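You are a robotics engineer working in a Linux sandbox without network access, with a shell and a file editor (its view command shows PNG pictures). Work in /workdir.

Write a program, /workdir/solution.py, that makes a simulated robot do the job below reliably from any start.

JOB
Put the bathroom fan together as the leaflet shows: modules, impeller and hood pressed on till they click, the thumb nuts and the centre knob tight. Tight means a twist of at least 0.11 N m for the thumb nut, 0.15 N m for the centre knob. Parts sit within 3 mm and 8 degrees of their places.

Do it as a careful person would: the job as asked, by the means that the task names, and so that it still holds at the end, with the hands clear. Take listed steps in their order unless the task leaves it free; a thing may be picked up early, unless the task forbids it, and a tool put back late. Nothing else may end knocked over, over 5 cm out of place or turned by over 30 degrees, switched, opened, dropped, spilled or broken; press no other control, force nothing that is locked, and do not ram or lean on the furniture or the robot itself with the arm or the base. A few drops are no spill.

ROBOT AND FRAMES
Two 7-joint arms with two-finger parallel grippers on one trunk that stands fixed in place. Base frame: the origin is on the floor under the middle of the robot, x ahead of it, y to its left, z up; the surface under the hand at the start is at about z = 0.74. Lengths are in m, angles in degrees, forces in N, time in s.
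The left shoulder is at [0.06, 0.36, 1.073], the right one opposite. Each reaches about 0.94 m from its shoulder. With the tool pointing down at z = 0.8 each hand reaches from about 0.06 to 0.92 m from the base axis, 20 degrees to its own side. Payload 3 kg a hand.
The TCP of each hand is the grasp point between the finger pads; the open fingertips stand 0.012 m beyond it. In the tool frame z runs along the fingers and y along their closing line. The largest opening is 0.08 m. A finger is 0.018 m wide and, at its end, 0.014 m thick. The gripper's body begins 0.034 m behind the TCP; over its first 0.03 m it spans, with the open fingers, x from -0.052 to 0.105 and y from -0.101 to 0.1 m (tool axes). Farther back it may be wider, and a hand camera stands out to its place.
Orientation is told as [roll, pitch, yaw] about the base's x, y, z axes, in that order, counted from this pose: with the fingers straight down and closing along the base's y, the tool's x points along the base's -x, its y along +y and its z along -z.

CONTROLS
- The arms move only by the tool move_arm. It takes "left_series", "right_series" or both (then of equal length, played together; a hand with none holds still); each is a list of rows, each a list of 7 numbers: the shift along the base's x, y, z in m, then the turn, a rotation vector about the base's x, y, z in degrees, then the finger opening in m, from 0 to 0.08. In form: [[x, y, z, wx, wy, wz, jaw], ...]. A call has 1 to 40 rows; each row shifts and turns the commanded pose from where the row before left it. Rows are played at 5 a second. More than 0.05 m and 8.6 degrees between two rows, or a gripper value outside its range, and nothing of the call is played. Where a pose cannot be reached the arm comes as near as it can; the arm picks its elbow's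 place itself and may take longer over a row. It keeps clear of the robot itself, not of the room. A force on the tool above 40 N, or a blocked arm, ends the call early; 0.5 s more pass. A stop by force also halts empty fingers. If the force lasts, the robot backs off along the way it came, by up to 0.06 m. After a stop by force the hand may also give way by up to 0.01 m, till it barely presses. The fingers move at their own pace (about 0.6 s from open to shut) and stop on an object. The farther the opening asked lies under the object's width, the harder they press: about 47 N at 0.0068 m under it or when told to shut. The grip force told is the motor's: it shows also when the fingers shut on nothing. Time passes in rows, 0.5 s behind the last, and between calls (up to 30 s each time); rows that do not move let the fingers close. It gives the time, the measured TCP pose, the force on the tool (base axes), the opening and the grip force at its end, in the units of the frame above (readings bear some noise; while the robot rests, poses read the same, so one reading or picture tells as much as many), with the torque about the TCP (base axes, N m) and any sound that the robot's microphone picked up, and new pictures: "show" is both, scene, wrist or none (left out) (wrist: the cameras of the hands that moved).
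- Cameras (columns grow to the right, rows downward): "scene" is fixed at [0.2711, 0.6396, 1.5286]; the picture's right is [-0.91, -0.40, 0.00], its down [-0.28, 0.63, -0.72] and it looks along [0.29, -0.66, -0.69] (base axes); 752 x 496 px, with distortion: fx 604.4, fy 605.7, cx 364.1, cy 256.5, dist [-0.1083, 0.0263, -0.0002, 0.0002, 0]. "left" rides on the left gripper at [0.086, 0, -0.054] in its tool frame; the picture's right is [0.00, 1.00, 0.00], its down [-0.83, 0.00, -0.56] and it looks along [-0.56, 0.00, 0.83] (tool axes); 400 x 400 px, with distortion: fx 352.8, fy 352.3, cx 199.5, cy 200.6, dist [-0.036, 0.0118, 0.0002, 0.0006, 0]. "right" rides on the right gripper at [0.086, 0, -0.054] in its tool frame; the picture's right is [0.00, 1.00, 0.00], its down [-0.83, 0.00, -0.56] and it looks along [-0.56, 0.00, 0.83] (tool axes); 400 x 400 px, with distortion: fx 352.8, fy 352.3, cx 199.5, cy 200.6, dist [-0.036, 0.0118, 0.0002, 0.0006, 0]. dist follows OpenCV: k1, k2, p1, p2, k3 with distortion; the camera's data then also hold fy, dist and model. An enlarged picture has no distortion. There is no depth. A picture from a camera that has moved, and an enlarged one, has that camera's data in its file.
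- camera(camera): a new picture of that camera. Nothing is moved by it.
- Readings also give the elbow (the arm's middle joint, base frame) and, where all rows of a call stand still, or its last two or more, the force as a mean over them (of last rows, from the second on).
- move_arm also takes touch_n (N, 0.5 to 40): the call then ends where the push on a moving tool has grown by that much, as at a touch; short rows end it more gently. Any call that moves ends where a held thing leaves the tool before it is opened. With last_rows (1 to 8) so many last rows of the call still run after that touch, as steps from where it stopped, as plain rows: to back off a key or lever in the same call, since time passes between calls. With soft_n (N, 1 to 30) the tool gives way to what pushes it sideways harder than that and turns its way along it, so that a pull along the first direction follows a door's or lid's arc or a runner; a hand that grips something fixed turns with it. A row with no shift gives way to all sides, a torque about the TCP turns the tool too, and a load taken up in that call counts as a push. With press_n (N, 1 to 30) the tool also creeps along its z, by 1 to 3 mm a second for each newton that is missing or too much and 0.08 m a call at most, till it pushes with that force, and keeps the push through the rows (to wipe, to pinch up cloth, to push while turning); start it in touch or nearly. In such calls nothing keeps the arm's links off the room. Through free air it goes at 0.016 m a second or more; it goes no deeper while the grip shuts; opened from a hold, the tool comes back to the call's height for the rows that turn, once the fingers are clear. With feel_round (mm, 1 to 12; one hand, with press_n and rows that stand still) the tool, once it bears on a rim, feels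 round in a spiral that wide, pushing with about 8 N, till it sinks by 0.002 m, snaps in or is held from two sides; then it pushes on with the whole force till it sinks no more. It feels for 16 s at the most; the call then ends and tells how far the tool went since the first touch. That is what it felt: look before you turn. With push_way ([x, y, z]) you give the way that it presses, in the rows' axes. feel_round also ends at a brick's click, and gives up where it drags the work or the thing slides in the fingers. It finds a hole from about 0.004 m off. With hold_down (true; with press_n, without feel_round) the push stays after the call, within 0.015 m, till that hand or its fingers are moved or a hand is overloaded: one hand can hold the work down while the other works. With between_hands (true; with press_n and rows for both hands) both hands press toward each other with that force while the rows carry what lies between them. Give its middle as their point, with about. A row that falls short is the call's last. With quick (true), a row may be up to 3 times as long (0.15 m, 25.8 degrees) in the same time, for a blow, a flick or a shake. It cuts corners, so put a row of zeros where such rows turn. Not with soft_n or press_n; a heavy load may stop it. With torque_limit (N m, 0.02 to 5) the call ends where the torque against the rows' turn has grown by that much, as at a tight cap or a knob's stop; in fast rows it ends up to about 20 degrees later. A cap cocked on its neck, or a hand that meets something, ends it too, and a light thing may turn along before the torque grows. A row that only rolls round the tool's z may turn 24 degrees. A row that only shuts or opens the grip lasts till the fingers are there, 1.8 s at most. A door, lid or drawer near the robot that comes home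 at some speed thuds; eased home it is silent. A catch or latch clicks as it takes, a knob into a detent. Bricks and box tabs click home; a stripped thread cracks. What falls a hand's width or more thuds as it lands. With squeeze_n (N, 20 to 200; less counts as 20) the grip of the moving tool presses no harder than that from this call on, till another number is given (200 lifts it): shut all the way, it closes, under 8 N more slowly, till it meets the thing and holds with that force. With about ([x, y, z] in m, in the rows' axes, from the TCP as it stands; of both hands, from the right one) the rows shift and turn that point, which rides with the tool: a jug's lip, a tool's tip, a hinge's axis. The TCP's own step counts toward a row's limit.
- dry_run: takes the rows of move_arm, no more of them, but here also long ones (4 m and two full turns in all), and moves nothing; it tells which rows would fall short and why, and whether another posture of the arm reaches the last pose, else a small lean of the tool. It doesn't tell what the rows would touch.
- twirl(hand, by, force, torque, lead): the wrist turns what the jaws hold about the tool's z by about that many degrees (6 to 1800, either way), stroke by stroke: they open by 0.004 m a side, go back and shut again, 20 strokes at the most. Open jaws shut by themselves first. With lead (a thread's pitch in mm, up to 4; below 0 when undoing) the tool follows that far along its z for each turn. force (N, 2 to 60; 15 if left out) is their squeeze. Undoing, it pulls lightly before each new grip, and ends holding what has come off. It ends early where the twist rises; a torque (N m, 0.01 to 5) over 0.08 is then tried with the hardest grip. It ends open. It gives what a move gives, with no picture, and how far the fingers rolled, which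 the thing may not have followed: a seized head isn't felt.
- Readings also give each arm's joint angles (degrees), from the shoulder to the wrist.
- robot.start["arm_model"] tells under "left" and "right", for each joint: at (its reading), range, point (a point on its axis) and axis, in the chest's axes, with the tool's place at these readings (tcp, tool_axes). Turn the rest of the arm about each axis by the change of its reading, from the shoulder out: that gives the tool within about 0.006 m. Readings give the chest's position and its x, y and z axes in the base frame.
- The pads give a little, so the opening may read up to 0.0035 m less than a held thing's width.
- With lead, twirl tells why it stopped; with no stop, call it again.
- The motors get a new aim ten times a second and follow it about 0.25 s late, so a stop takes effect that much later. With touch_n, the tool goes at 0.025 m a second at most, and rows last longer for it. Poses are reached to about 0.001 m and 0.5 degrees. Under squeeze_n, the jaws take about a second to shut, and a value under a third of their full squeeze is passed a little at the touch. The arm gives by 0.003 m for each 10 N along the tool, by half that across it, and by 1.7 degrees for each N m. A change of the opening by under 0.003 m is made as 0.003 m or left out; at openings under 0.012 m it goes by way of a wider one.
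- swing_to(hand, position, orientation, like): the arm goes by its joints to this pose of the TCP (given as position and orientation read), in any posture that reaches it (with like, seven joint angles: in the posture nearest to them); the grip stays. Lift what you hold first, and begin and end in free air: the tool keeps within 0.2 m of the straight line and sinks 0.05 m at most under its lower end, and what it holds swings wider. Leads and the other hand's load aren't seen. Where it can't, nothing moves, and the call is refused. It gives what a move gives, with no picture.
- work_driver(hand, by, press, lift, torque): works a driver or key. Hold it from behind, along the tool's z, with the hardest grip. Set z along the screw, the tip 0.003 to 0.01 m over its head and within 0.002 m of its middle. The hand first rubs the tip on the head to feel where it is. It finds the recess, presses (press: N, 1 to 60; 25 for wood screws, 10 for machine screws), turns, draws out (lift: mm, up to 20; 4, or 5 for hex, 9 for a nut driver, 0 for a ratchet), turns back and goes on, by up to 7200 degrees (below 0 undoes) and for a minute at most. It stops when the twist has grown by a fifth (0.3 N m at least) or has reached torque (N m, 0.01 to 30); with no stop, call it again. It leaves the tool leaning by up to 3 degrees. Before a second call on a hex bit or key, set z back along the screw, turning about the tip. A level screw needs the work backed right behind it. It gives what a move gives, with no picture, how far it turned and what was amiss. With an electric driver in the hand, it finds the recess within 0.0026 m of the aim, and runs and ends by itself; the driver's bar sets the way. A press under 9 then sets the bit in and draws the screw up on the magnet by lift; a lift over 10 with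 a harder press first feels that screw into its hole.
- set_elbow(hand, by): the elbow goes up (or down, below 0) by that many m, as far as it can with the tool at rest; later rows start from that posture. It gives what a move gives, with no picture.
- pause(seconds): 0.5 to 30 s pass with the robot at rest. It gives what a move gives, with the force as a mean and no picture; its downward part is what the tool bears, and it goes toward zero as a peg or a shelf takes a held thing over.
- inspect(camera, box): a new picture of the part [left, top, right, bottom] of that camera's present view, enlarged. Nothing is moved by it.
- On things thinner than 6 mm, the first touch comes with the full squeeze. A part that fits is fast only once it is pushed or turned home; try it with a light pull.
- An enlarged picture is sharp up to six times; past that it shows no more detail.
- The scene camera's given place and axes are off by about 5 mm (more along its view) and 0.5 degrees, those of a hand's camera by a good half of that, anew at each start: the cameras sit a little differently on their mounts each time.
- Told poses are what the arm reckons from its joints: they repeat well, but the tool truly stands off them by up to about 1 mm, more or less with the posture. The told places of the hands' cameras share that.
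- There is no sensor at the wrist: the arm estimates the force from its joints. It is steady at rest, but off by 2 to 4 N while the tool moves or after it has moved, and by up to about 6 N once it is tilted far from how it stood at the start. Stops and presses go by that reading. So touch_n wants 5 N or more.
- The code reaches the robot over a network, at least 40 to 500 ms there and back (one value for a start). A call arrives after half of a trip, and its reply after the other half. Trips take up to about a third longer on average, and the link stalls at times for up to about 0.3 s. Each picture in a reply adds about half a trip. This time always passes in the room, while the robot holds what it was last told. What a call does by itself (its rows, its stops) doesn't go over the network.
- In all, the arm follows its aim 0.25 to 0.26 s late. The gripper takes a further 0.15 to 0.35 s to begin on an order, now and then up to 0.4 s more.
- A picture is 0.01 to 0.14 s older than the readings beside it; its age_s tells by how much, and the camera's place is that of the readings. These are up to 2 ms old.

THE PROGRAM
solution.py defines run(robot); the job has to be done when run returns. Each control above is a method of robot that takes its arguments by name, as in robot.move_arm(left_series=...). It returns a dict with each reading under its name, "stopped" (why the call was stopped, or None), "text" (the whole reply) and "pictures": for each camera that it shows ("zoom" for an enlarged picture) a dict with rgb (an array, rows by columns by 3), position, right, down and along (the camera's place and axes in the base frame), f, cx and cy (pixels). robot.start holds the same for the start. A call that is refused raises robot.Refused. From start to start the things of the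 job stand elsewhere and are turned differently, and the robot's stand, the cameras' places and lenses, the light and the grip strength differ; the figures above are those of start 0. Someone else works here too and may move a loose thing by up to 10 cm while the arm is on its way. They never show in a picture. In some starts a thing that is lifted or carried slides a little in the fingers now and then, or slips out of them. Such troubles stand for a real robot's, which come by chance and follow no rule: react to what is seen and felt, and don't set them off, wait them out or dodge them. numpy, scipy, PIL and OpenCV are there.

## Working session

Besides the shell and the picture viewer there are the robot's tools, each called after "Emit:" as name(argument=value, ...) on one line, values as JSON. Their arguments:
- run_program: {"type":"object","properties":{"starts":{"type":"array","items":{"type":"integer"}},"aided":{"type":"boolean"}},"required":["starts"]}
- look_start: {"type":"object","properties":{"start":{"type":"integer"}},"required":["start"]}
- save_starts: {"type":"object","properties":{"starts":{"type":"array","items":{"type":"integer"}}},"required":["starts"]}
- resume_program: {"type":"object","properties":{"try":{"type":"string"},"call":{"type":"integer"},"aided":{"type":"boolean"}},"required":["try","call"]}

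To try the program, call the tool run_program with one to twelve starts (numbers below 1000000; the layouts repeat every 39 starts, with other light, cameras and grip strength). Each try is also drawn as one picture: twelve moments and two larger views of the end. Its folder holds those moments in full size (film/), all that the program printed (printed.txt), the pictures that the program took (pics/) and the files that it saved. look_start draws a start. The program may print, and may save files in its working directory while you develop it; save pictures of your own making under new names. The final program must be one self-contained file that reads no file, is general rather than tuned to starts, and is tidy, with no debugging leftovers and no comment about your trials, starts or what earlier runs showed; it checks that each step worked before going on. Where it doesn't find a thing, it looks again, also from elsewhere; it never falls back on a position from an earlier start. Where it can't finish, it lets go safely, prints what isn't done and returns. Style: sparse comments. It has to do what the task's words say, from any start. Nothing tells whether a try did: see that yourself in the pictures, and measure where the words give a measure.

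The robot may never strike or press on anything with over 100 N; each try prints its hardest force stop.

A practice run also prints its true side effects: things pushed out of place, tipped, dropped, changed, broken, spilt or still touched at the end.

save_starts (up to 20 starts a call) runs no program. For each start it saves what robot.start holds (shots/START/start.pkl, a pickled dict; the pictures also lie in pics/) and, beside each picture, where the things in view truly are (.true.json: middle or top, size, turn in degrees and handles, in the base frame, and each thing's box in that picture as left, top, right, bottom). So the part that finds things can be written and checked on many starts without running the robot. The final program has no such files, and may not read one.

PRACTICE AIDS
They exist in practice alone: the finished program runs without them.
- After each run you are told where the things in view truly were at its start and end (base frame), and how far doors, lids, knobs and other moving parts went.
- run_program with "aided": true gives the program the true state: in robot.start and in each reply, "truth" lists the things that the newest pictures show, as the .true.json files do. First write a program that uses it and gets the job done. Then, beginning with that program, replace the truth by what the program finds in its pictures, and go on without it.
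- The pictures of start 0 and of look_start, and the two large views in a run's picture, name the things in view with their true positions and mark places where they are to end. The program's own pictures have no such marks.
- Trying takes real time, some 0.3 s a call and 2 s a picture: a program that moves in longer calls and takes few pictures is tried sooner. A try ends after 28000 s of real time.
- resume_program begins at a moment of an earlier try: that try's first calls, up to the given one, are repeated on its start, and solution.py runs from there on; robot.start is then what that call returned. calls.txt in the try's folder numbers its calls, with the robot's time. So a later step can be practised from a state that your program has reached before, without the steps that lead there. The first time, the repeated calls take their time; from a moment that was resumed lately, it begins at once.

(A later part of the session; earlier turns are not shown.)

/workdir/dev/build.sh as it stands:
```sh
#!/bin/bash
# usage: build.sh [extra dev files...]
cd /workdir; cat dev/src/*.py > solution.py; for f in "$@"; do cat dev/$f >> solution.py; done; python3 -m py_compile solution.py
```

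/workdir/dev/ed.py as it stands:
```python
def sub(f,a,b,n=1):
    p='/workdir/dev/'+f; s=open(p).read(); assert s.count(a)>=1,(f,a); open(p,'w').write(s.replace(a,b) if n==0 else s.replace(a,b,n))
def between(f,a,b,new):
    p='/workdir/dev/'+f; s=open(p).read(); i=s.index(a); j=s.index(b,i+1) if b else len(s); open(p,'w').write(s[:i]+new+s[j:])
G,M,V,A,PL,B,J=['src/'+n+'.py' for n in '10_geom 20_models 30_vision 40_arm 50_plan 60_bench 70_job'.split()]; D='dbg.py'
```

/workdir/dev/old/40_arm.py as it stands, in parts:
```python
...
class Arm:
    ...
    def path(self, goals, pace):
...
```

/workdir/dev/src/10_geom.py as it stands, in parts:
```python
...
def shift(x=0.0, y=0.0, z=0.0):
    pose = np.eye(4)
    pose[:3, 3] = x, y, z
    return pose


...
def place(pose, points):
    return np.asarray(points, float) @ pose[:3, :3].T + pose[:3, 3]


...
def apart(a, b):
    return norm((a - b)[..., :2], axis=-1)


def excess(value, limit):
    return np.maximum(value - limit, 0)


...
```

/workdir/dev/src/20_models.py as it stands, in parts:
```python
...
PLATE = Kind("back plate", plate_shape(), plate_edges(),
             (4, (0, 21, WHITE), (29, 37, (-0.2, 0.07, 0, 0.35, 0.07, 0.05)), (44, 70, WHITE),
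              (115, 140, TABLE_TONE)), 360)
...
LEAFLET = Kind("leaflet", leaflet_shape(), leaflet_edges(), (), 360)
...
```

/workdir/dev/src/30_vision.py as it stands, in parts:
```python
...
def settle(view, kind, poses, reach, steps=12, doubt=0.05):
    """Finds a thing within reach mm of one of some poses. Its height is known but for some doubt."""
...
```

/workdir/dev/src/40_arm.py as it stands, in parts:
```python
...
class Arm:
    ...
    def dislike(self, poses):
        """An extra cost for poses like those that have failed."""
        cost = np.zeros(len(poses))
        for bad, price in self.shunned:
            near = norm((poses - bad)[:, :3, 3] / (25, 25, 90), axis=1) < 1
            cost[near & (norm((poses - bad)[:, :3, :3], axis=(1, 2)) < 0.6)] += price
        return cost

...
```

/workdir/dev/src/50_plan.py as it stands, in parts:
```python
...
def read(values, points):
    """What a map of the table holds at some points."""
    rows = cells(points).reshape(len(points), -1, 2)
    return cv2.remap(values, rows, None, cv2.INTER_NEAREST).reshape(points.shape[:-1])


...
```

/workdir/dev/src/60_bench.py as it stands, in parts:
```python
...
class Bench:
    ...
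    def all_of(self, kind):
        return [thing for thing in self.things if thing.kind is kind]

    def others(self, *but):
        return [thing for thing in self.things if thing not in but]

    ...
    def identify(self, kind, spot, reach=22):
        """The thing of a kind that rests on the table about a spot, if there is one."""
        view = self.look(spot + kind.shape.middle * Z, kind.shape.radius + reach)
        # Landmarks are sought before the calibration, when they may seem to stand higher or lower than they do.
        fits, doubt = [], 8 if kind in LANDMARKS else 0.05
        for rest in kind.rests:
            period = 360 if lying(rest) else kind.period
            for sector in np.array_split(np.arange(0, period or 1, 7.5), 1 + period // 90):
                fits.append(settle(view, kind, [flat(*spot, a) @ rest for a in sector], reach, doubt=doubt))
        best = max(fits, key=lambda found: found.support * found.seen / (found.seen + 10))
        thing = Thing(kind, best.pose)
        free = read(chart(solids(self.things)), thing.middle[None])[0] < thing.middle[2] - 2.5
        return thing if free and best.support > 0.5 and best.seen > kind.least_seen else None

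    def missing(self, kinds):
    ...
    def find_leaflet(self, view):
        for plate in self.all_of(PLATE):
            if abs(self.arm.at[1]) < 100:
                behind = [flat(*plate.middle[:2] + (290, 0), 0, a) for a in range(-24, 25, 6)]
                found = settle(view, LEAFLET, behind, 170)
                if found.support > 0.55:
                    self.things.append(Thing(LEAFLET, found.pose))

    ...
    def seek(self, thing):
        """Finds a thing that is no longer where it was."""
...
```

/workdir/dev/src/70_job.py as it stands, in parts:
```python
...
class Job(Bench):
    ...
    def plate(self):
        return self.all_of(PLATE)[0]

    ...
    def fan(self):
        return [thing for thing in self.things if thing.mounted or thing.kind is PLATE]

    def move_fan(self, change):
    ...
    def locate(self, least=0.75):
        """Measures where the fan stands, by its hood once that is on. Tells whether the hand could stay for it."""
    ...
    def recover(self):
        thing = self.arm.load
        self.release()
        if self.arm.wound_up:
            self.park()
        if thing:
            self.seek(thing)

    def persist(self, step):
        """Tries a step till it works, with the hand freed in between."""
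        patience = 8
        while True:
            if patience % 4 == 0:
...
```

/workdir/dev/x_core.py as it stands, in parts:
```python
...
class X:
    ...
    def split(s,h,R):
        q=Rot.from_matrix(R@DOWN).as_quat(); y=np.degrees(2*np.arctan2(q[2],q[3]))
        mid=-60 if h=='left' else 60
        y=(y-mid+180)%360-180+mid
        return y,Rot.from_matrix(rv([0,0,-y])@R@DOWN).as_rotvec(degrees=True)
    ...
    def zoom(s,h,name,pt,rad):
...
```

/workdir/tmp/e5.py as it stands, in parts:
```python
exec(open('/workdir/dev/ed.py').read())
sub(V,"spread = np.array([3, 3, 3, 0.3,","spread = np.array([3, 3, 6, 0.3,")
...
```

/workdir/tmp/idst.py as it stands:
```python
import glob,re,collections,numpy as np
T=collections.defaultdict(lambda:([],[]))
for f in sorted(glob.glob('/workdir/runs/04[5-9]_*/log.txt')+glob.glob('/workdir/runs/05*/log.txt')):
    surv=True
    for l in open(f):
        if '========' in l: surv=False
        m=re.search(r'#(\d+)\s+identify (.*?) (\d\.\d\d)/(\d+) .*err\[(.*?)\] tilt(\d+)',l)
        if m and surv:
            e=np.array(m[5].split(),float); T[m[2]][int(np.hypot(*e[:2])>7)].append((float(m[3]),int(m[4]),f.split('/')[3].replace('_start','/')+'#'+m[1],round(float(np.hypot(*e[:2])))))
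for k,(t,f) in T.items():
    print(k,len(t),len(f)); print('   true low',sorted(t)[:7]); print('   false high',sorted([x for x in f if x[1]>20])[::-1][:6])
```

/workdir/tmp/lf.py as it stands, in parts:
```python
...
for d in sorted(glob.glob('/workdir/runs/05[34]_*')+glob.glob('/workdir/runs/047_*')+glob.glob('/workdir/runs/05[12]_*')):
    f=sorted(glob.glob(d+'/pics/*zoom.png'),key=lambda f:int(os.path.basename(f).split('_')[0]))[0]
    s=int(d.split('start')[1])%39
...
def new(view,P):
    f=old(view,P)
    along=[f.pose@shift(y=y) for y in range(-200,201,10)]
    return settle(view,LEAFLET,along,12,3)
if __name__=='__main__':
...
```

View /workdir/tmp/m.png

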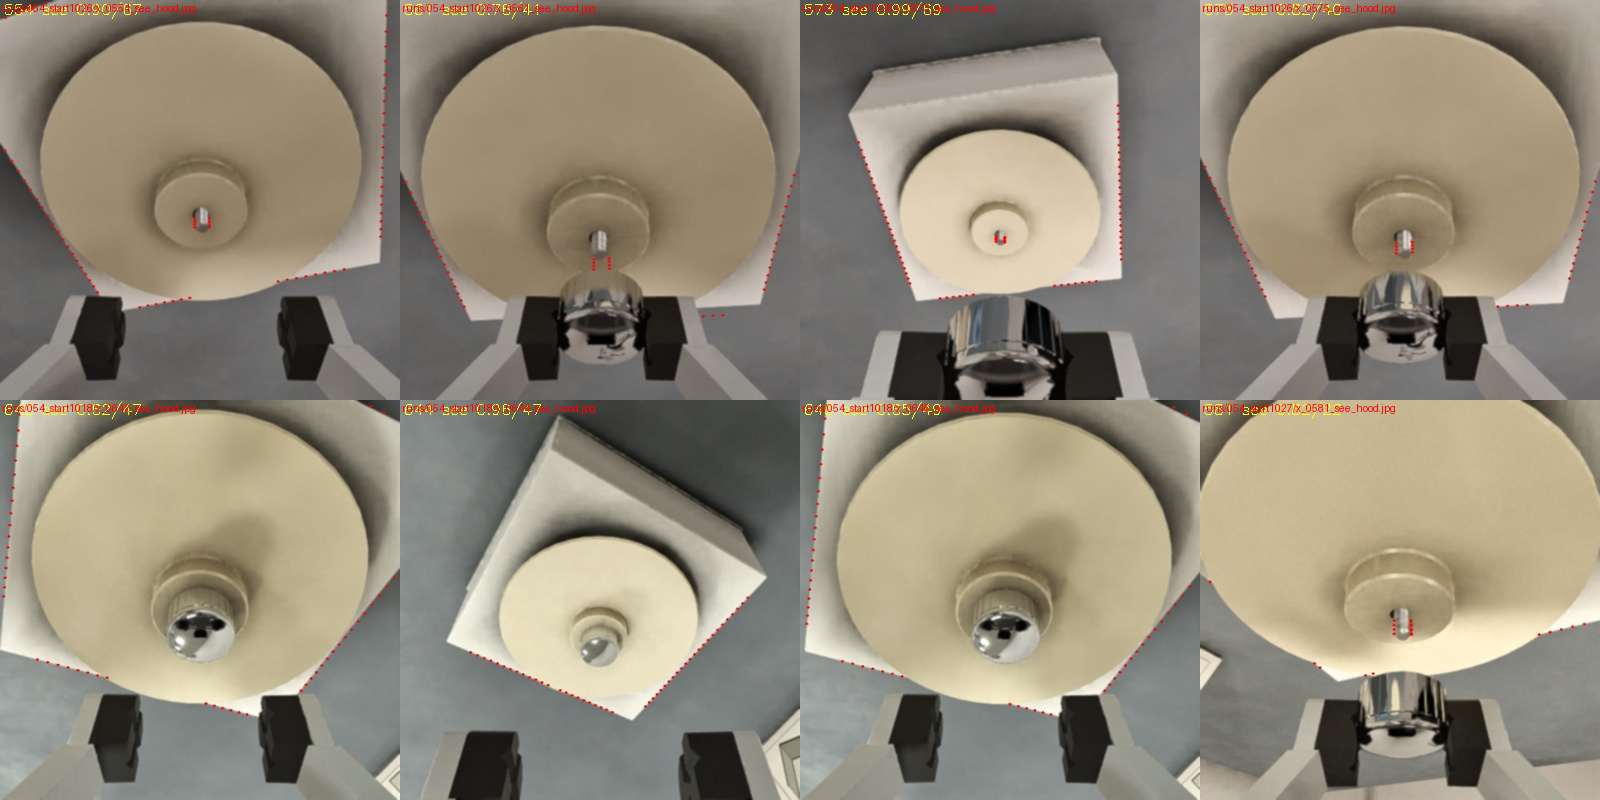

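```bash
cd /workdir; sed -i "s|^    f=sorted(glob.glob(d+'/pics/\*zoom.png')|    if not glob.glob(d+'/pics/*zoom.png'): continue\n&|" tmp/lf.py; python3 tmp/lf.py; df -h /workdir | tail -1
```

```text
0 0.73/51 -> 0.69/51 moved 1 [233. -20.] 0.1s
1 0.84/49 -> 0.84/49 moved 0 [358. -53.] 0.1s
3 0.18/50 -> 0.40/50 moved 9 [287. -32.] 0.1s
4 1.00/37 -> 1.00/37 moved 0 [292. -42.] 0.1s
6 0.93/45 -> 0.93/45 moved 0 [273.  65.] 0.1s
7 0.69/36 -> 1.00/33 moved 61 [267.  86.] 0.1s
9 0.98/49 -> 0.98/49 moved 0 [330. -19.] 0.1s
10 0.60/52 -> 0.98/42 moved 61 [290. -55.] 0.1s
12 0.79/57 -> 0.79/57 moved 0 [282. -73.] 0.1s
13 0.98/50 -> 0.98/50 moved 0 [253. -74.] 0.1s
14 0.98/48 -> 0.98/48 moved 0 [230.  -7.] 0.1s
15 0.87/52 -> 0.85/52 moved 0 [330. -61.] 0.1s
16 0.67/49 -> 1.00/47 moved 29 [294. 105.] 0.1s
18 1.00/43 -> 1.00/43 moved 0 [239. 107.] 0.1s
19 0.82/50 -> 0.82/50 moved 0 [204.  17.] 0.2s
21 0.72/54 -> 0.72/54 moved 0 [ 303. -130.] 0.1s
22 0.70/50 -> 0.75/51 moved 57 [251.  82.] 0.1s
24 0.47/51 -> 1.00/38 moved 122 [375. -33.] 0.1s
25 0.93/41 -> 0.95/41 moved 0 [301.  -7.] 0.1s
27 0.82/51 -> 0.82/51 moved 0 [207.  68.] 0.1s
30 0.91/43 -> 0.88/43 moved 0 [260.  43.] 0.1s
33 0.67/57 -> 0.65/57 moved 0 [166.  28.] 0.2s
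/dev/vda        252G  7.5G   74G  10% /
```

View /workdir/tmp/m.png

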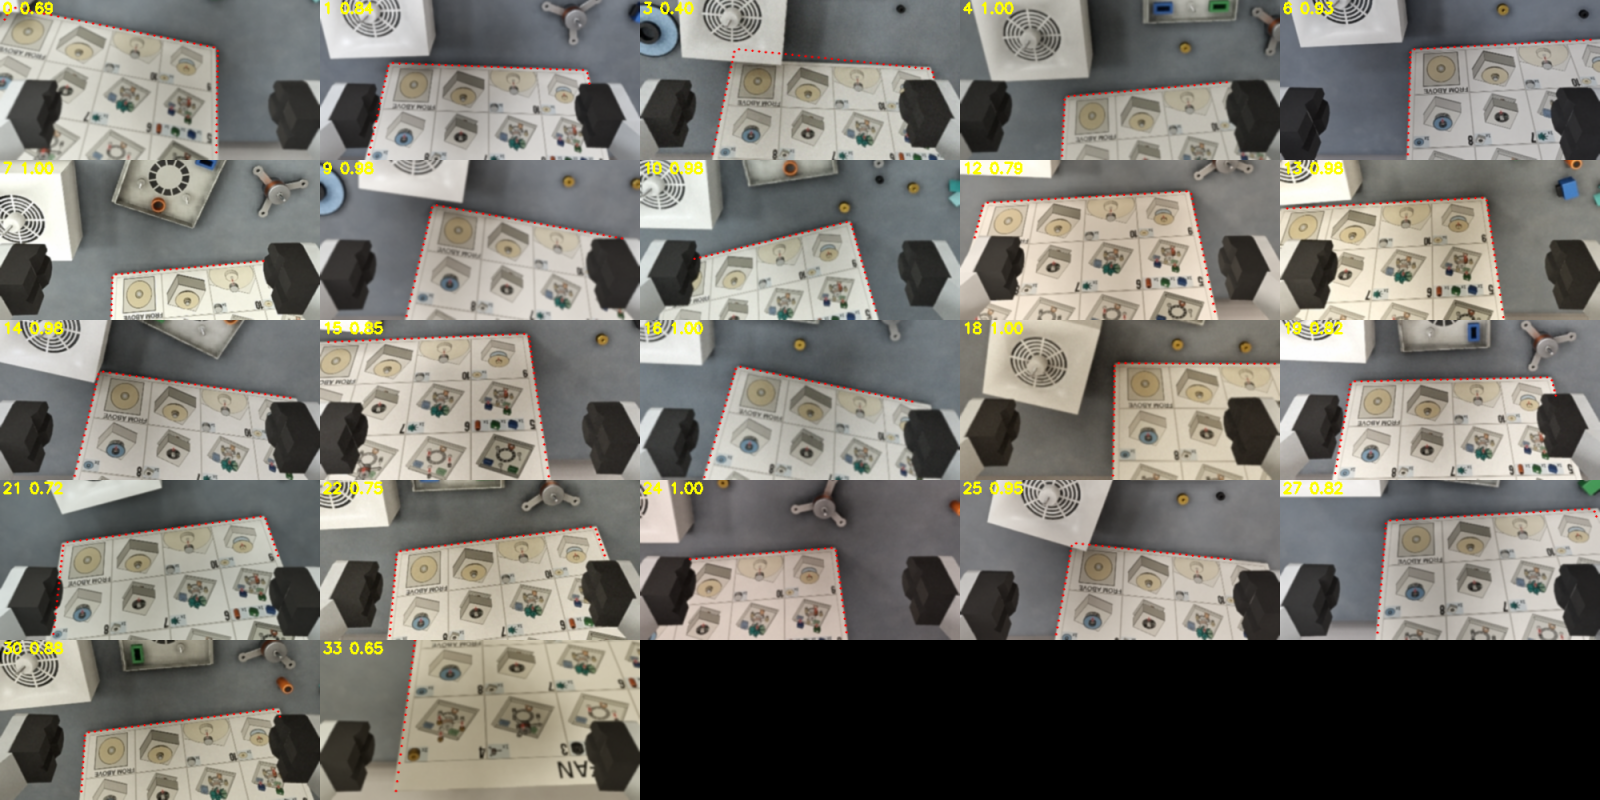

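```bash
cd /workdir; sed "s|glob.glob('/workdir/runs/04\[5-9\]_\*/log.txt')+glob.glob('/workdir/runs/05\*/log.txt')|glob.glob('/workdir/runs/05[24]*/log.txt')|" tmp/idst.py > tmp/idst2.py; python3 tmp/idst2.py | head -6; cd dev; python3 - <<'E'
exec(open('/workdir/dev/ed.py').read())
sub(B,"""                found = settle(view, LEAFLET, behind, 170)
                if found.support > 0.55:
""","""                rough = settle(view, LEAFLET, behind, 170).pose
                found = settle(view, LEAFLET, [rough @ shift(y=y) for y in range(-200, 201, 10)], 12, 3, 8)
                if found.support > 0.6:
""")
sub(B,"""        return thing if free and best.support > 0.5 and best.seen > kind.least_seen else None
""","""        return thing if free and best.support > (0.62 if kind.bulky else 0.5) and best.seen > kind.least_seen else None
""")
E
cd ..; sed -i 's/return settle(view,LEAFLET,along,12,3)/return settle(view,LEAFLET,along,12,3,8)/' tmp/lf.py; python3 tmp/lf.py | awk '{printf "%s:%s ",$1,$4}'; echo; d=runs/054_start1036; awk '/take_hold rubber bush/{n++} n>=3' $d/log.txt | grep -v tumble | cut -c1-170 | head -24
```

```text
back plate 17 6
   true low [(0.98, 341, '054/1033#4', 1), (0.99, 339, '052/172#4', 7), (0.99, 341, '052/175#4', 3), (0.99, 342, '054/1024#4', 5), (0.99, 344, '054/1036#4', 3), (0.99, 345, '054/1018#4', 4), (0.99, 345, '054/1047#15', 3)]
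   false high [(1.0, 326, '054/1015#4', 7), (0.22, 335, '054/1047#10', 494), (0.14, 293, '054/1047#11', 244), (0.14, 264, '054/1021#4', 279), (0.08, 249, '054/1047#4', 545), (0.06, 304, '054/1047#5', 560)]
hood 36 160
   true low [(0.96, 154, '054/1017#53', 1), (0.96, 163, '054/1026#5', 1), (0.97, 121, '054/1024#5', 4), (0.97, 173, '054/1015#65', 0), (0.97, 190, '054/1018#5', 3), (0.97, 193, '054/1018#60', 1), (0.97, 212, '052/172#75', 2)]
   false high [(0.27, 208, '052/178#6', 294), (0.26, 213, '052/171#6', 333), (0.22, 174, '054/1024#64', 61), (0.22, 169, '054/1030#5', 53), (0.22, 165, '054/1036#5', 47), (0.21, 170, '052/172#67', 49)]
0:0.75/52 1:0.86/49 3:0.48/50 4:1.00/37 6:0.93/45 7:1.00/33 9:0.96/49 10:0.98/43 12:0.79/57 13:0.96/50 14:0.98/48 15:0.85/52 16:1.00/45 18:1.00/43 19:0.82/50 21:0.85/53 22:0.84/51 24:1.00/38 25:0.95/41 27:0.82/51 30:0.88/43 33:0.65/57 
 232.2 #167    take_hold rubber bush r[ 561.2 -260.9   17.5] y30 t0 cost 5
 242.2 #170     see rubber bush 1.00/56 [ 561.1 -260.1    4. ] y-60 l2 err[-1.  -0.2  1. ] tilt0
 245.7 #171     !! take_hold the right hand was stopped: stopped in row 3 (right hand): the force on the tool changed by as much as was asked; the commanded pose now lies
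 245.7 #171    !! ferry the right hand was stopped: stopped in row 3 (right hand): the force on the tool changed by as much as was asked; the commanded pose now lies on t
 245.7 #171   !! install the right hand was stopped: stopped in row 3 (right hand): the force on the tool changed by as much as was asked; the commanded pose now lies on 
 245.7 #171  recover RECOVER
 247.8 #173  install ======== rubber bush
 247.8 #173   ferry rubber bush [ 561.1 -260.1    4. ] y-60 l2
 247.8 #173    take_hold rubber bush r[ 561.1 -260.1   17.5] y-0 t0 cost 3
 250.8 #175     see rubber bush 1.00/60 [ 562.1 -259.4    4. ] y-60 l2 err[-0.1 -0.5  1. ] tilt0
 254.2 #176     !! take_hold the right hand was stopped: stopped in row 3 (right hand): the force on the tool changed by as much as was asked; the commanded pose now lies
 254.2 #176    !! ferry the right hand was stopped: stopped in row 3 (right hand): the force on the tool changed by as much as was asked; the commanded pose now lies on t
 254.2 #176   !! install the right hand was stopped: stopped in row 3 (right hand): the force on the tool changed by as much as was asked; the commanded pose now lies on 
 254.2 #176  recover RECOVER
 256.5 #178  install ======== rubber bush
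 256.5 #178   ferry rubber bush [ 562.1 -259.4    4. ] y-60 l2
 256.5 #178    take_hold rubber bush r[ 562.1 -259.4   18.3] y-30 t5 cost 5
 259.5 #180     see rubber bush 1.00/56 [ 562.6 -261.3    4. ] y-60 l2 err[-0.6 -0.4  1. ] tilt0
 263.0 #181     !! take_hold the right hand was stopped: stopped in row 3 (right hand): the force on the tool changed by as much as was asked; the commanded pose now lies
 263.0 #181    !! ferry the right hand was stopped: stopped in row 3 (right hand): the force on the tool changed by as much as was asked; the commanded pose now lies on t
 263.0 #181   !! install the right hand was stopped: stopped in row 3 (right hand): the force on the tool changed by as much as was asked; the commanded pose now lies on 
 263.0 #181  recover RECOVER
 265.7 #183  install ======== rubber bush
 265.7 #183   ferry rubber bush [ 562.6 -261.3    4. ] y-60 l2
```

```bash
cd /workdir; python3 - <<'E'
import glob,os,json,cv2,numpy as np
d='runs/053_start1026'
fs=sorted(glob.glob(d+'/pics/*zoom.png'),key=lambda f:int(os.path.basename(f).split('_')[0]))
num=lambda f:int(os.path.basename(f).split('_')[0])
ns=[num(f) for f in fs]
# first picture after each move
sel=[f for i,f in enumerate(fs) if 85<num(f)<330 and ns[i]-ns[i-1]>1]
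print(len(sel)); sel=sel[:60]
ims=[]
for f in sel:
    im=cv2.resize(cv2.imread(f),(160,160),interpolation=cv2.INTER_AREA); cv2.putText(im,os.path.basename(f)[:3],(3,16),0,.55,(0,255,255),2); ims.append(im)
ims+=[ims[0]*0]*(-len(ims)%10)
cv2.imwrite('tmp/m.png',np.vstack([np.hstack(ims[i:i+10]) for i in range(0,len(ims),10)]))
E
```

```text
45
```

View /workdir/tmp/m.png

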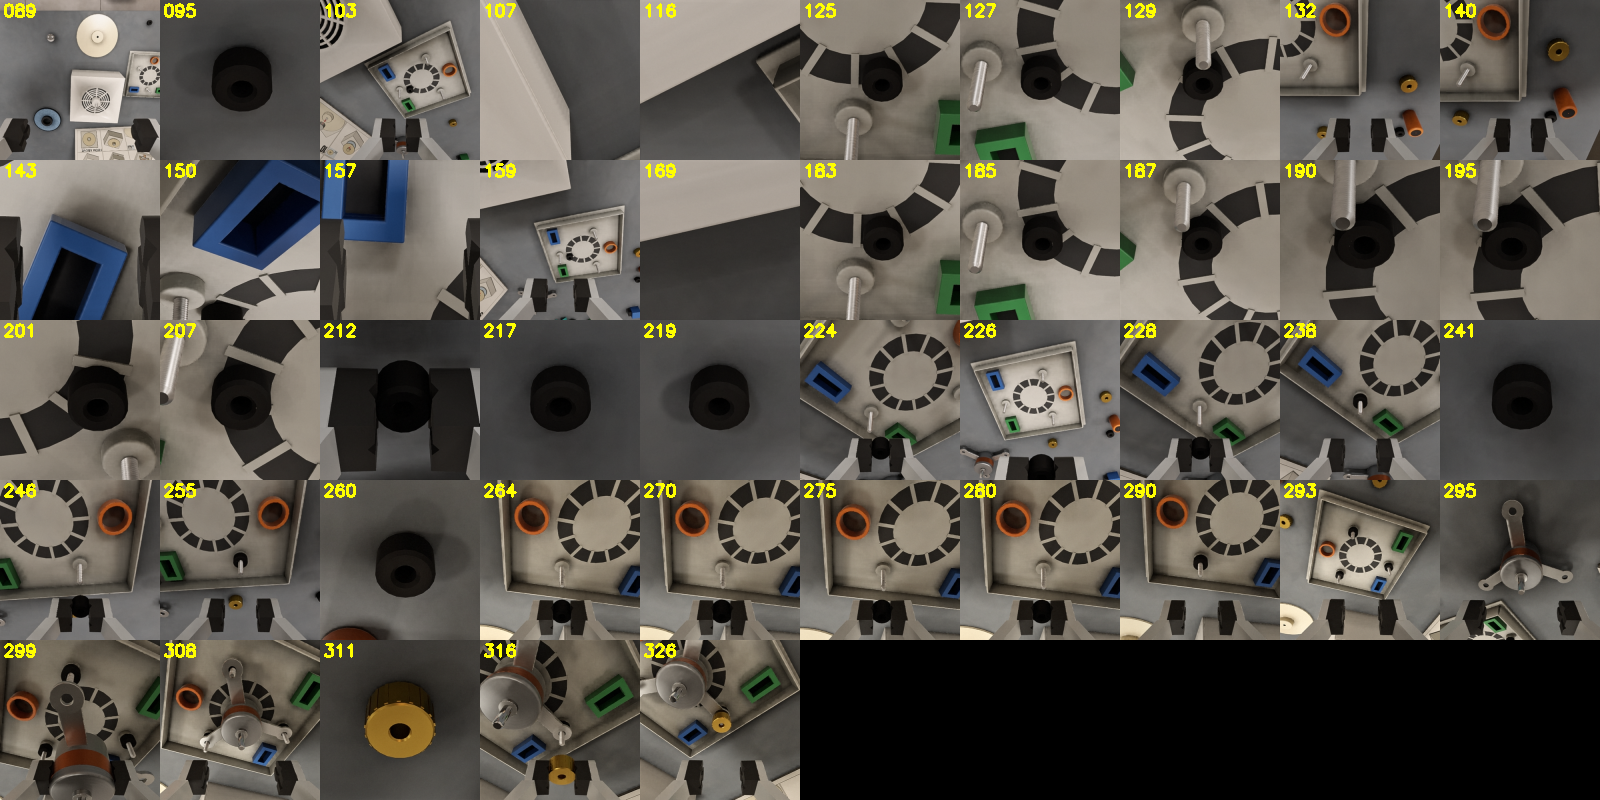

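```bash
cd /workdir; python3 - <<'E'
import glob,os
d='runs/053_start1026'
fs=sorted(glob.glob(d+'/pics/*zoom.png'),key=lambda f:int(os.path.basename(f).split('_')[0]))
ns=[int(l.split()[0]) for l in open(d+'/calls.txt') if l.strip().endswith('inspect')]
print([(n,os.path.basename(f)[:3]) for n,f in zip(ns,fs) if 180<n<212])
E
sed -n 184,208p runs/053_start1026/calls.txt | tr '\n' ';'
cat > solution.py <<'E'
def run(robot):
    print(robot.start["text"])
    robot.camera(camera="right")
E
```

```text
[(184, '217'), (186, '219'), (190, '224'), (192, '226'), (194, '228'), (195, '229'), (203, '238'), (204, '239'), (206, '241'), (210, '246'), (211, '247')]
184 343.0 s inspect;185 348.8 s move_arm;186 349.2 s inspect;187 352.9 s move_arm;188 354.8 s move_arm;189 358.3 s move_arm;190 358.7 s inspect;191 362.6 s move_arm;192 363.1 s inspect;193 366.8 s move_arm;194 367.2 s inspect;195 367.9 s inspect;196 369.3 s move_arm;197 374.8 s move_arm;198 375.9 s move_arm;199 377.0 s move_arm;200 378.2 s move_arm;201 379.7 s move_arm;202 381.1 s move_arm;203 381.5 s inspect;204 382.1 s inspect;205 387.9 s move_arm;206 388.3 s inspect;207 391.9 s move_arm;208 393.8 s move_arm;
```

```bash
cd /workdir; python3 - <<'E'
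import glob,os
d='runs/053_start1026'
fs=sorted(glob.glob(d+'/pics/*zoom.png'),key=lambda f:int(os.path.basename(f).split('_')[0]))
ns=[int(l.split()[0]) for l in open(d+'/calls.txt') if l.strip().endswith('inspect')]
print([(n,os.path.basename(f)[:3]) for n,f in zip(ns,fs) if 150<n<184])
E
sed -n 156,180p runs/053_start1026/calls.txt | tr '\n' ';'
```

```text
[(151, '179'), (152, '180'), (154, '183'), (156, '185'), (158, '187'), (160, '190'), (165, '195'), (170, '201'), (175, '207'), (179, '212')]
156 275.5 s inspect;157 279.1 s move_arm;158 279.5 s inspect;159 285.1 s move_arm;160 285.5 s inspect;161 289.3 s move_arm;162 290.8 s move_arm;163 292.1 s move_arm;164 295.3 s move_arm;165 295.7 s inspect;166 299.4 s move_arm;167 300.8 s move_arm;168 302.3 s move_arm;169 309.5 s move_arm;170 310.0 s inspect;171 313.8 s move_arm;172 315.4 s move_arm;173 316.8 s move_arm;174 323.5 s move_arm;175 323.9 s inspect;176 327.5 s move_arm;177 329.4 s move_arm;178 335.0 s move_arm;179 335.4 s inspect;180 338.6 s move_arm;
```

Emit:
resume_program(try="053_start1026", call=161, aided=true)

```text
start 1026: the program ran to its end; ended at 290 s after 1 calls; force stops 0; side effects: wr fan back is still touched; picture: runs/055_start1026/film.png
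truly, at the start (base frame, m): fan back plate middle [0.615, -0.054, 0.758], turned -93.0 degrees; rubber bush middle [0.473, 0.128, 0.745], turned 173.0 degrees; rubber bush middle [0.666, 0.091, 0.745], turned -142.0 degrees; rubber bush middle [0.427, -0.089, 0.745], turned 8.0 degrees; fan motor middle [0.752, 0.131, 0.769], turned 99.0 degrees; capacitor middle [0.463, 0.089, 0.757], turned 121.0 degrees; filter mat middle [0.817, -0.463, 0.748], turned 63.0 degrees; front disc middle [0.472, -0.262, 0.748], turned 94.0 degrees; thumb nut middle [0.475, 0.027, 0.746], turned -65.0 degrees; thumb nut middle [0.6, 0.123, 0.746], turned 127.0 degrees; impeller middle [0.726, 0.323, 0.753], turned 6.0 degrees; humidity module middle [0.482, 0.288, 0.751], turned -90.0 degrees; fan hood middle [0.684, -0.265, 0.801], turned 87.0 degrees; centre knob middle [0.476, -0.422, 0.749], turned 16.0 degrees; fan leaflet middle [0.948, -0.127, 0.873], turned -86.0 degrees
truly, at the end (base frame, m): fan back plate middle [0.602, -0.011, 0.758], turned -93.0 degrees; rubber bush middle [0.473, 0.128, 0.745], turned 173.0 degrees; rubber bush middle [0.636, -0.002, 0.749], turned 50.0 degrees; rubber bush middle [0.427, -0.089, 0.745], turned 8.0 degrees; fan motor middle [0.752, 0.131, 0.769], turned 99.0 degrees; capacitor middle [0.463, 0.089, 0.757], turned 121.0 degrees; filter mat middle [0.817, -0.463, 0.748], turned 63.0 degrees; front disc middle [0.472, -0.262, 0.748], turned 94.0 degrees; thumb nut middle [0.475, 0.027, 0.746], turned -65.0 degrees; thumb nut middle [0.6, 0.123, 0.746], turned 127.0 degrees; thumb nut middle [0.548, 0.405, 0.746], turned 162.0 degrees; impeller middle [0.726, 0.323, 0.753], turned 6.0 degrees; timer module middle [0.63, 0.331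, 0.751], turned -106.0 degrees; humidity module middle [0.482, 0.288, 0.751], turned -90.0 degrees; fan hood middle [0.684, -0.265, 0.801], turned 87.0 degrees; centre knob middle [0.476, -0.422, 0.749], turned 16.0 degrees
clock: 289.3
left_position: [0.6399, 0.5201, 0.99]
left_orientation: [-0.1, 0.3, -0.2]
left_wrist_force: [0.1, -1.3, -1.5]
left_wrist_torque: [0.04, 0.16, 0.08]
left_finger_gap: 0.0799
left_finger_force: 0.1
left_joint angles: [1.8, 14.8, -18.2, 112.3, 5.7, 54.1, -19.5]
left_elbow: [0.2169, 0.381, 1.3581]
right_position: [0.6359, -0.0023, 0.7666]
right_orientation: [-0.3, 0.0, 139.8]
right_wrist_force: [1.5, 0.5, 0.6]
right_wrist_torque: [-0.13, 0.22, -0.02]
right_finger_gap: 0.0279
right_finger_force: 0.1
right_joint angles: [2.4, 55.0, 34.0, 92.5, -40.2, 45.0, -85.5]
right_elbow: [0.3558, -0.3008, 1.198]
right joints allow a turn about the tool's z of: [250.0, -130.0]
chest position: [-0.0002, -0.0, 1.073]
chest axes: [[1.0, 0.0, 0.0001], [0.0, 1.0, 0.0], [-0.0001, 0.0, 1.0]]
stopped in row 3 (right hand): the force on the tool changed by as much as was asked; the commanded pose now lies on the row's line, as far along as the tool got
```

Emit:
resume_program(try="053_start1026", call=171, aided=true)

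```text
start 1026: the program ran to its end; ended at 315 s after 1 calls; force stops 0; side effects: wr fan back is still touched; picture: runs/056_start1026/film.png
truly, at the start (base frame, m): fan back plate middle [0.615, -0.054, 0.758], turned -93.0 degrees; rubber bush middle [0.473, 0.128, 0.745], turned 173.0 degrees; rubber bush middle [0.666, 0.091, 0.745], turned -142.0 degrees; rubber bush middle [0.427, -0.089, 0.745], turned 8.0 degrees; fan motor middle [0.752, 0.131, 0.769], turned 99.0 degrees; capacitor middle [0.463, 0.089, 0.757], turned 121.0 degrees; filter mat middle [0.817, -0.463, 0.748], turned 63.0 degrees; front disc middle [0.472, -0.262, 0.748], turned 94.0 degrees; thumb nut middle [0.475, 0.027, 0.746], turned -65.0 degrees; thumb nut middle [0.6, 0.123, 0.746], turned 127.0 degrees; impeller middle [0.726, 0.323, 0.753], turned 6.0 degrees; humidity module middle [0.482, 0.288, 0.751], turned -90.0 degrees; fan hood middle [0.684, -0.265, 0.801], turned 87.0 degrees; centre knob middle [0.476, -0.422, 0.749], turned 16.0 degrees; fan leaflet middle [0.948, -0.127, 0.873], turned -86.0 degrees
truly, at the end (base frame, m): fan back plate middle [0.608, -0.005, 0.758], turned -93.0 degrees; rubber bush middle [0.641, 0.003, 0.749], turned 51.0 degrees; rubber bush middle [0.427, -0.089, 0.745], turned 8.0 degrees; fan motor middle [0.752, 0.131, 0.769], turned 99.0 degrees; filter mat middle [0.817, -0.463, 0.748], turned 63.0 degrees; front disc middle [0.472, -0.262, 0.748], turned 94.0 degrees; thumb nut middle [0.548, 0.405, 0.746], turned 162.0 degrees; impeller middle [0.726, 0.323, 0.753], turned 6.0 degrees; timer module middle [0.63, 0.331, 0.751], turned -106.0 degrees; humidity module middle [0.482, 0.288, 0.751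], turned -90.0 degrees; fan hood middle [0.684, -0.265, 0.801], turned 87.0 degrees; centre knob middle [0.476, -0.422, 0.749], turned 16.0 degrees; fan leaflet middle [0.948, -0.127, 0.873], turned -86.0 degrees
clock: 313.8
left_position: [0.6399, 0.5201, 0.99]
left_orientation: [-0.1, 0.3, -0.2]
left_wrist_force: [1.9, 0.7, -1.1]
left_wrist_torque: [-0.05, 0.27, 0.08]
left_finger_gap: 0.0799
left_finger_force: 0.1
left_joint angles: [1.7, 14.8, -18.2, 112.3, 5.7, 54.1, -19.5]
left_elbow: [0.2169, 0.381, 1.3581]
right_position: [0.6408, 0.0033, 0.7667]
right_orientation: [0.6, -0.1, -50.0]
right_wrist_force: [0.7, -1.0, 0.7]
right_wrist_torque: [0.0, 0.0, 0.04]
right_finger_gap: 0.0282
right_finger_force: 0.1
right_joint angles: [30.5, 48.4, 1.7, 93.0, -2.1, 38.1, 83.3]
right_elbow: [0.3098, -0.2098, 1.221]
right joints allow a turn about the tool's z of: [60.0, -320.0]
chest position: [-0.0001, -0.0, 1.073]
chest axes: [[1.0, 0.0, 0.0], [0.0, 1.0, 0.0], [0.0, 0.0, 1.0]]
stopped in row 3 (right hand): the force on the tool changed by as much as was asked; the commanded pose now lies on the row's line, as far along as the tool got
```

```bash
cd /workdir/dev; python3 - <<'E'
exec(open('/workdir/dev/ed.py').read())
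sub(J,"""        return [thing for thing in self.things if thing.mounted or thing.kind is PLATE]
""","""        \"\"\"The back plate and whatever is on it.\"\"\"
        inside = inv(self.plate.pose)
        return [thing for thing in self.others(self.arm.load) if np.abs(place(inside, thing.middle)[:2]).max() < 85]
""")
sub(J,"""        if thing:
            self.seek(thing)

""","""        if thing:
            self.seek(thing)
        elif any(apart(self.arm.at, plate.middle) < 150 for plate in self.all_of(PLATE)):
            with suppress(Lost):
                self.locate()

""")
sub(A,"""            cost[near & (norm((poses - bad)[:, :3, :3], axis=(1, 2)) < 0.6)] += price
""","""            unlike = norm((poses - bad)[near, :3, :3], axis=(1, 2))
            cost[near] += np.where(unlike < 0.6, price, 25 * excess(1.6, unlike))
""")
E
cd ..; dev/build.sh; awk 'length>120{print FILENAME": "FNR": "length}' dev/src/*.py; grep -n "self.fan" dev/src/*.py; grep -h "1026" /dev/null; for s in 1018 1021 1039 1047; do awk '/insert [lr]/{k=$0} / feel /{n++} /press /{if(n>=6)print FILENAME, n, k; n=0}' runs/054_start$s/log.txt | cut -c1-120; done
```

```text
dev/src/70_job.py:59:        for thing in self.fan:
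dev/src/70_job.py:70:            whole = replace(outside.kind, shape=Shape(*(place(inv(before), solid) for solid in solids(self.fan))))
dev/src/70_job.py:72:            found = settle(self.look(outside.middle, 240, *self.fan), whole, poses, 115, 36)
dev/src/70_job.py:91:        loose = self.others(*self.fan)
dev/src/70_job.py:114:        rest = Relief(self.others(*self.fan))
runs/054_start1018/log.txt 8  157.8 #112   insert l[672.8  13.1  23.4] y-73 t0
runs/054_start1021/log.txt 6  261.5 #136   insert l[707.  -54.7  25.6] y-80 t10
runs/054_start1021/log.txt 6  335.8 #179   insert l[740.4  33.1  24.5] y-85 t5
runs/054_start1039/log.txt 7  801.9 #285   insert l[618.   52.7  39.4] y-82 t15
runs/054_start1047/log.txt 6  188.0 #145   insert l[554.  -40.9  24.1] y-78 t0
```

```bash
cd /workdir; cp -r dev/src dev/old/src_057; dev/build.sh dbg.py; timeout 500 python3 tmp/plan.py 2 7 10 22 34 | cut -c1-150
```

```text
[555. -66.   0.] yaw 156.00 lean 0.00 -> [ 660. -460.    0.] yaw 120.00 lean 0.00
[572.  -4.   0.] yaw -6.00 lean 0.00 -> [ 640. -540.    0.] yaw -60.00 lean 0.00
[899. 120.   0.] yaw -19.00 lean 0.00 -> [570. 140.   0.] yaw 0.00 lean 0.00
[585.61 350.66  11.  ] yaw 75.00 lean 90.00 -> [580. 160.   0.] yaw 30.00 lean 0.00
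[674.86 384.98  11.  ] yaw -161.00 lean 90.00 -> [580. 160.   0.] yaw -75.00 lean 0.00
[720.03  96.98   0.  ] yaw -94.00 lean 0.00 -> [ 550. -230.    0.] yaw -90.00 lean 0.00
[874.  33.   0.] yaw 51.00 lean 0.00 -> [630. 130.   0.] yaw 105.00 lean 0.00
[622.39 367.31  11.  ] yaw 25.00 lean 90.00 -> [676.87 357.73  11.  ] yaw 10.00 lean 90.00
[676.87 357.73  11.  ] yaw 10.00 lean 90.00 -> [680. 340.   0.] yaw -30.00 lean 0.00
[627.01 229.37  11.  ] yaw 92.00 lean 90.00 -> [550. 130.   0.] yaw 135.00 lean 0.00
[613.42  91.19  11.  ] yaw 131.00 lean 90.00 -> [700. 190.   0.] yaw 180.00 lean 0.00
[603.96 -19.7   11.  ] yaw -16.00 lean 90.00 -> [ 550. -140.    0.] yaw 0.00 lean 0.00
[ 906. -489.    0.] yaw -109.00 lean 0.00 -> [ 550. -130.    0.] yaw -30.00 lean 0.00
[657.  66.   0.] yaw -95.00 lean 0.00 -> [720. 340.   0.] yaw -75.00 lean 0.00
[614. -14.   0.] yaw -164.00 lean 0.00 -> [760. 280.   0.] yaw -135.00 lean 0.00
[829.84 454.28  11.  ] yaw 47.00 lean 90.00 -> [752.28 343.16  11.  ] yaw -43.00 lean 90.00
[752.28 343.16  11.  ] yaw -43.00 lean 90.00 -> [740. 330.   0.] yaw 180.00 lean 0.00
[703.74 187.54  11.  ] yaw 58.00 lean 90.00 -> [ 592.01 -139.37   11.  ] yaw 88.00 lean 90.00
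[ 592.01 -139.37   11.  ] yaw 88.00 lean 90.00 -> [ 610. -140.    0.] yaw 60.00 lean 0.00
[603.  20.   0.] yaw -55.00 lean 0.00 -> [480. 180.   0.] yaw -45.00 lean 0.00
[568. -84.   0.] yaw -112.00 lean 0.00 -> [480.  90.   0.] yaw -135.00 lean 0.00
[660.18  99.78  11.  ] yaw 9.00 lean 90.00 -> [526.45 156.8   11.  ] yaw -21.00 lean 90.00
[526.45 156.8   11.  ] yaw -21.00 lean 90.00 -> [520. 140.   0.] yaw -120.00 lean 0.00
[768.38 252.96  11.  ] yaw -132.00 lean 90.00 -> [730. 260.   0.] yaw 180.00 lean 0.00
2 13s [busR0/24] [nutR0/32] SLIDE[-70  40]0 [nutL40/124] [humL52/150] [timL33/147]
7 14s [busL0/14] [nutL0/47] SLIDE[-110   40]15 [humL15/57] [humL33/105] [timL0/88] [timR33/133] impL15/32
10 10s [motL5/70] SLIDE[-40  50]2 [nutL40/102] [humL0/40] [humL33/105] [timL33/120]
22 15s [busL0/12] [busL0/20] SLIDE[-60  60]0 [humL0/45] [humL33/105] [timL33/106]
34 6s [timL33/132] [humR33/164] SLIDE[-90  80]1 [matR26/132]
```

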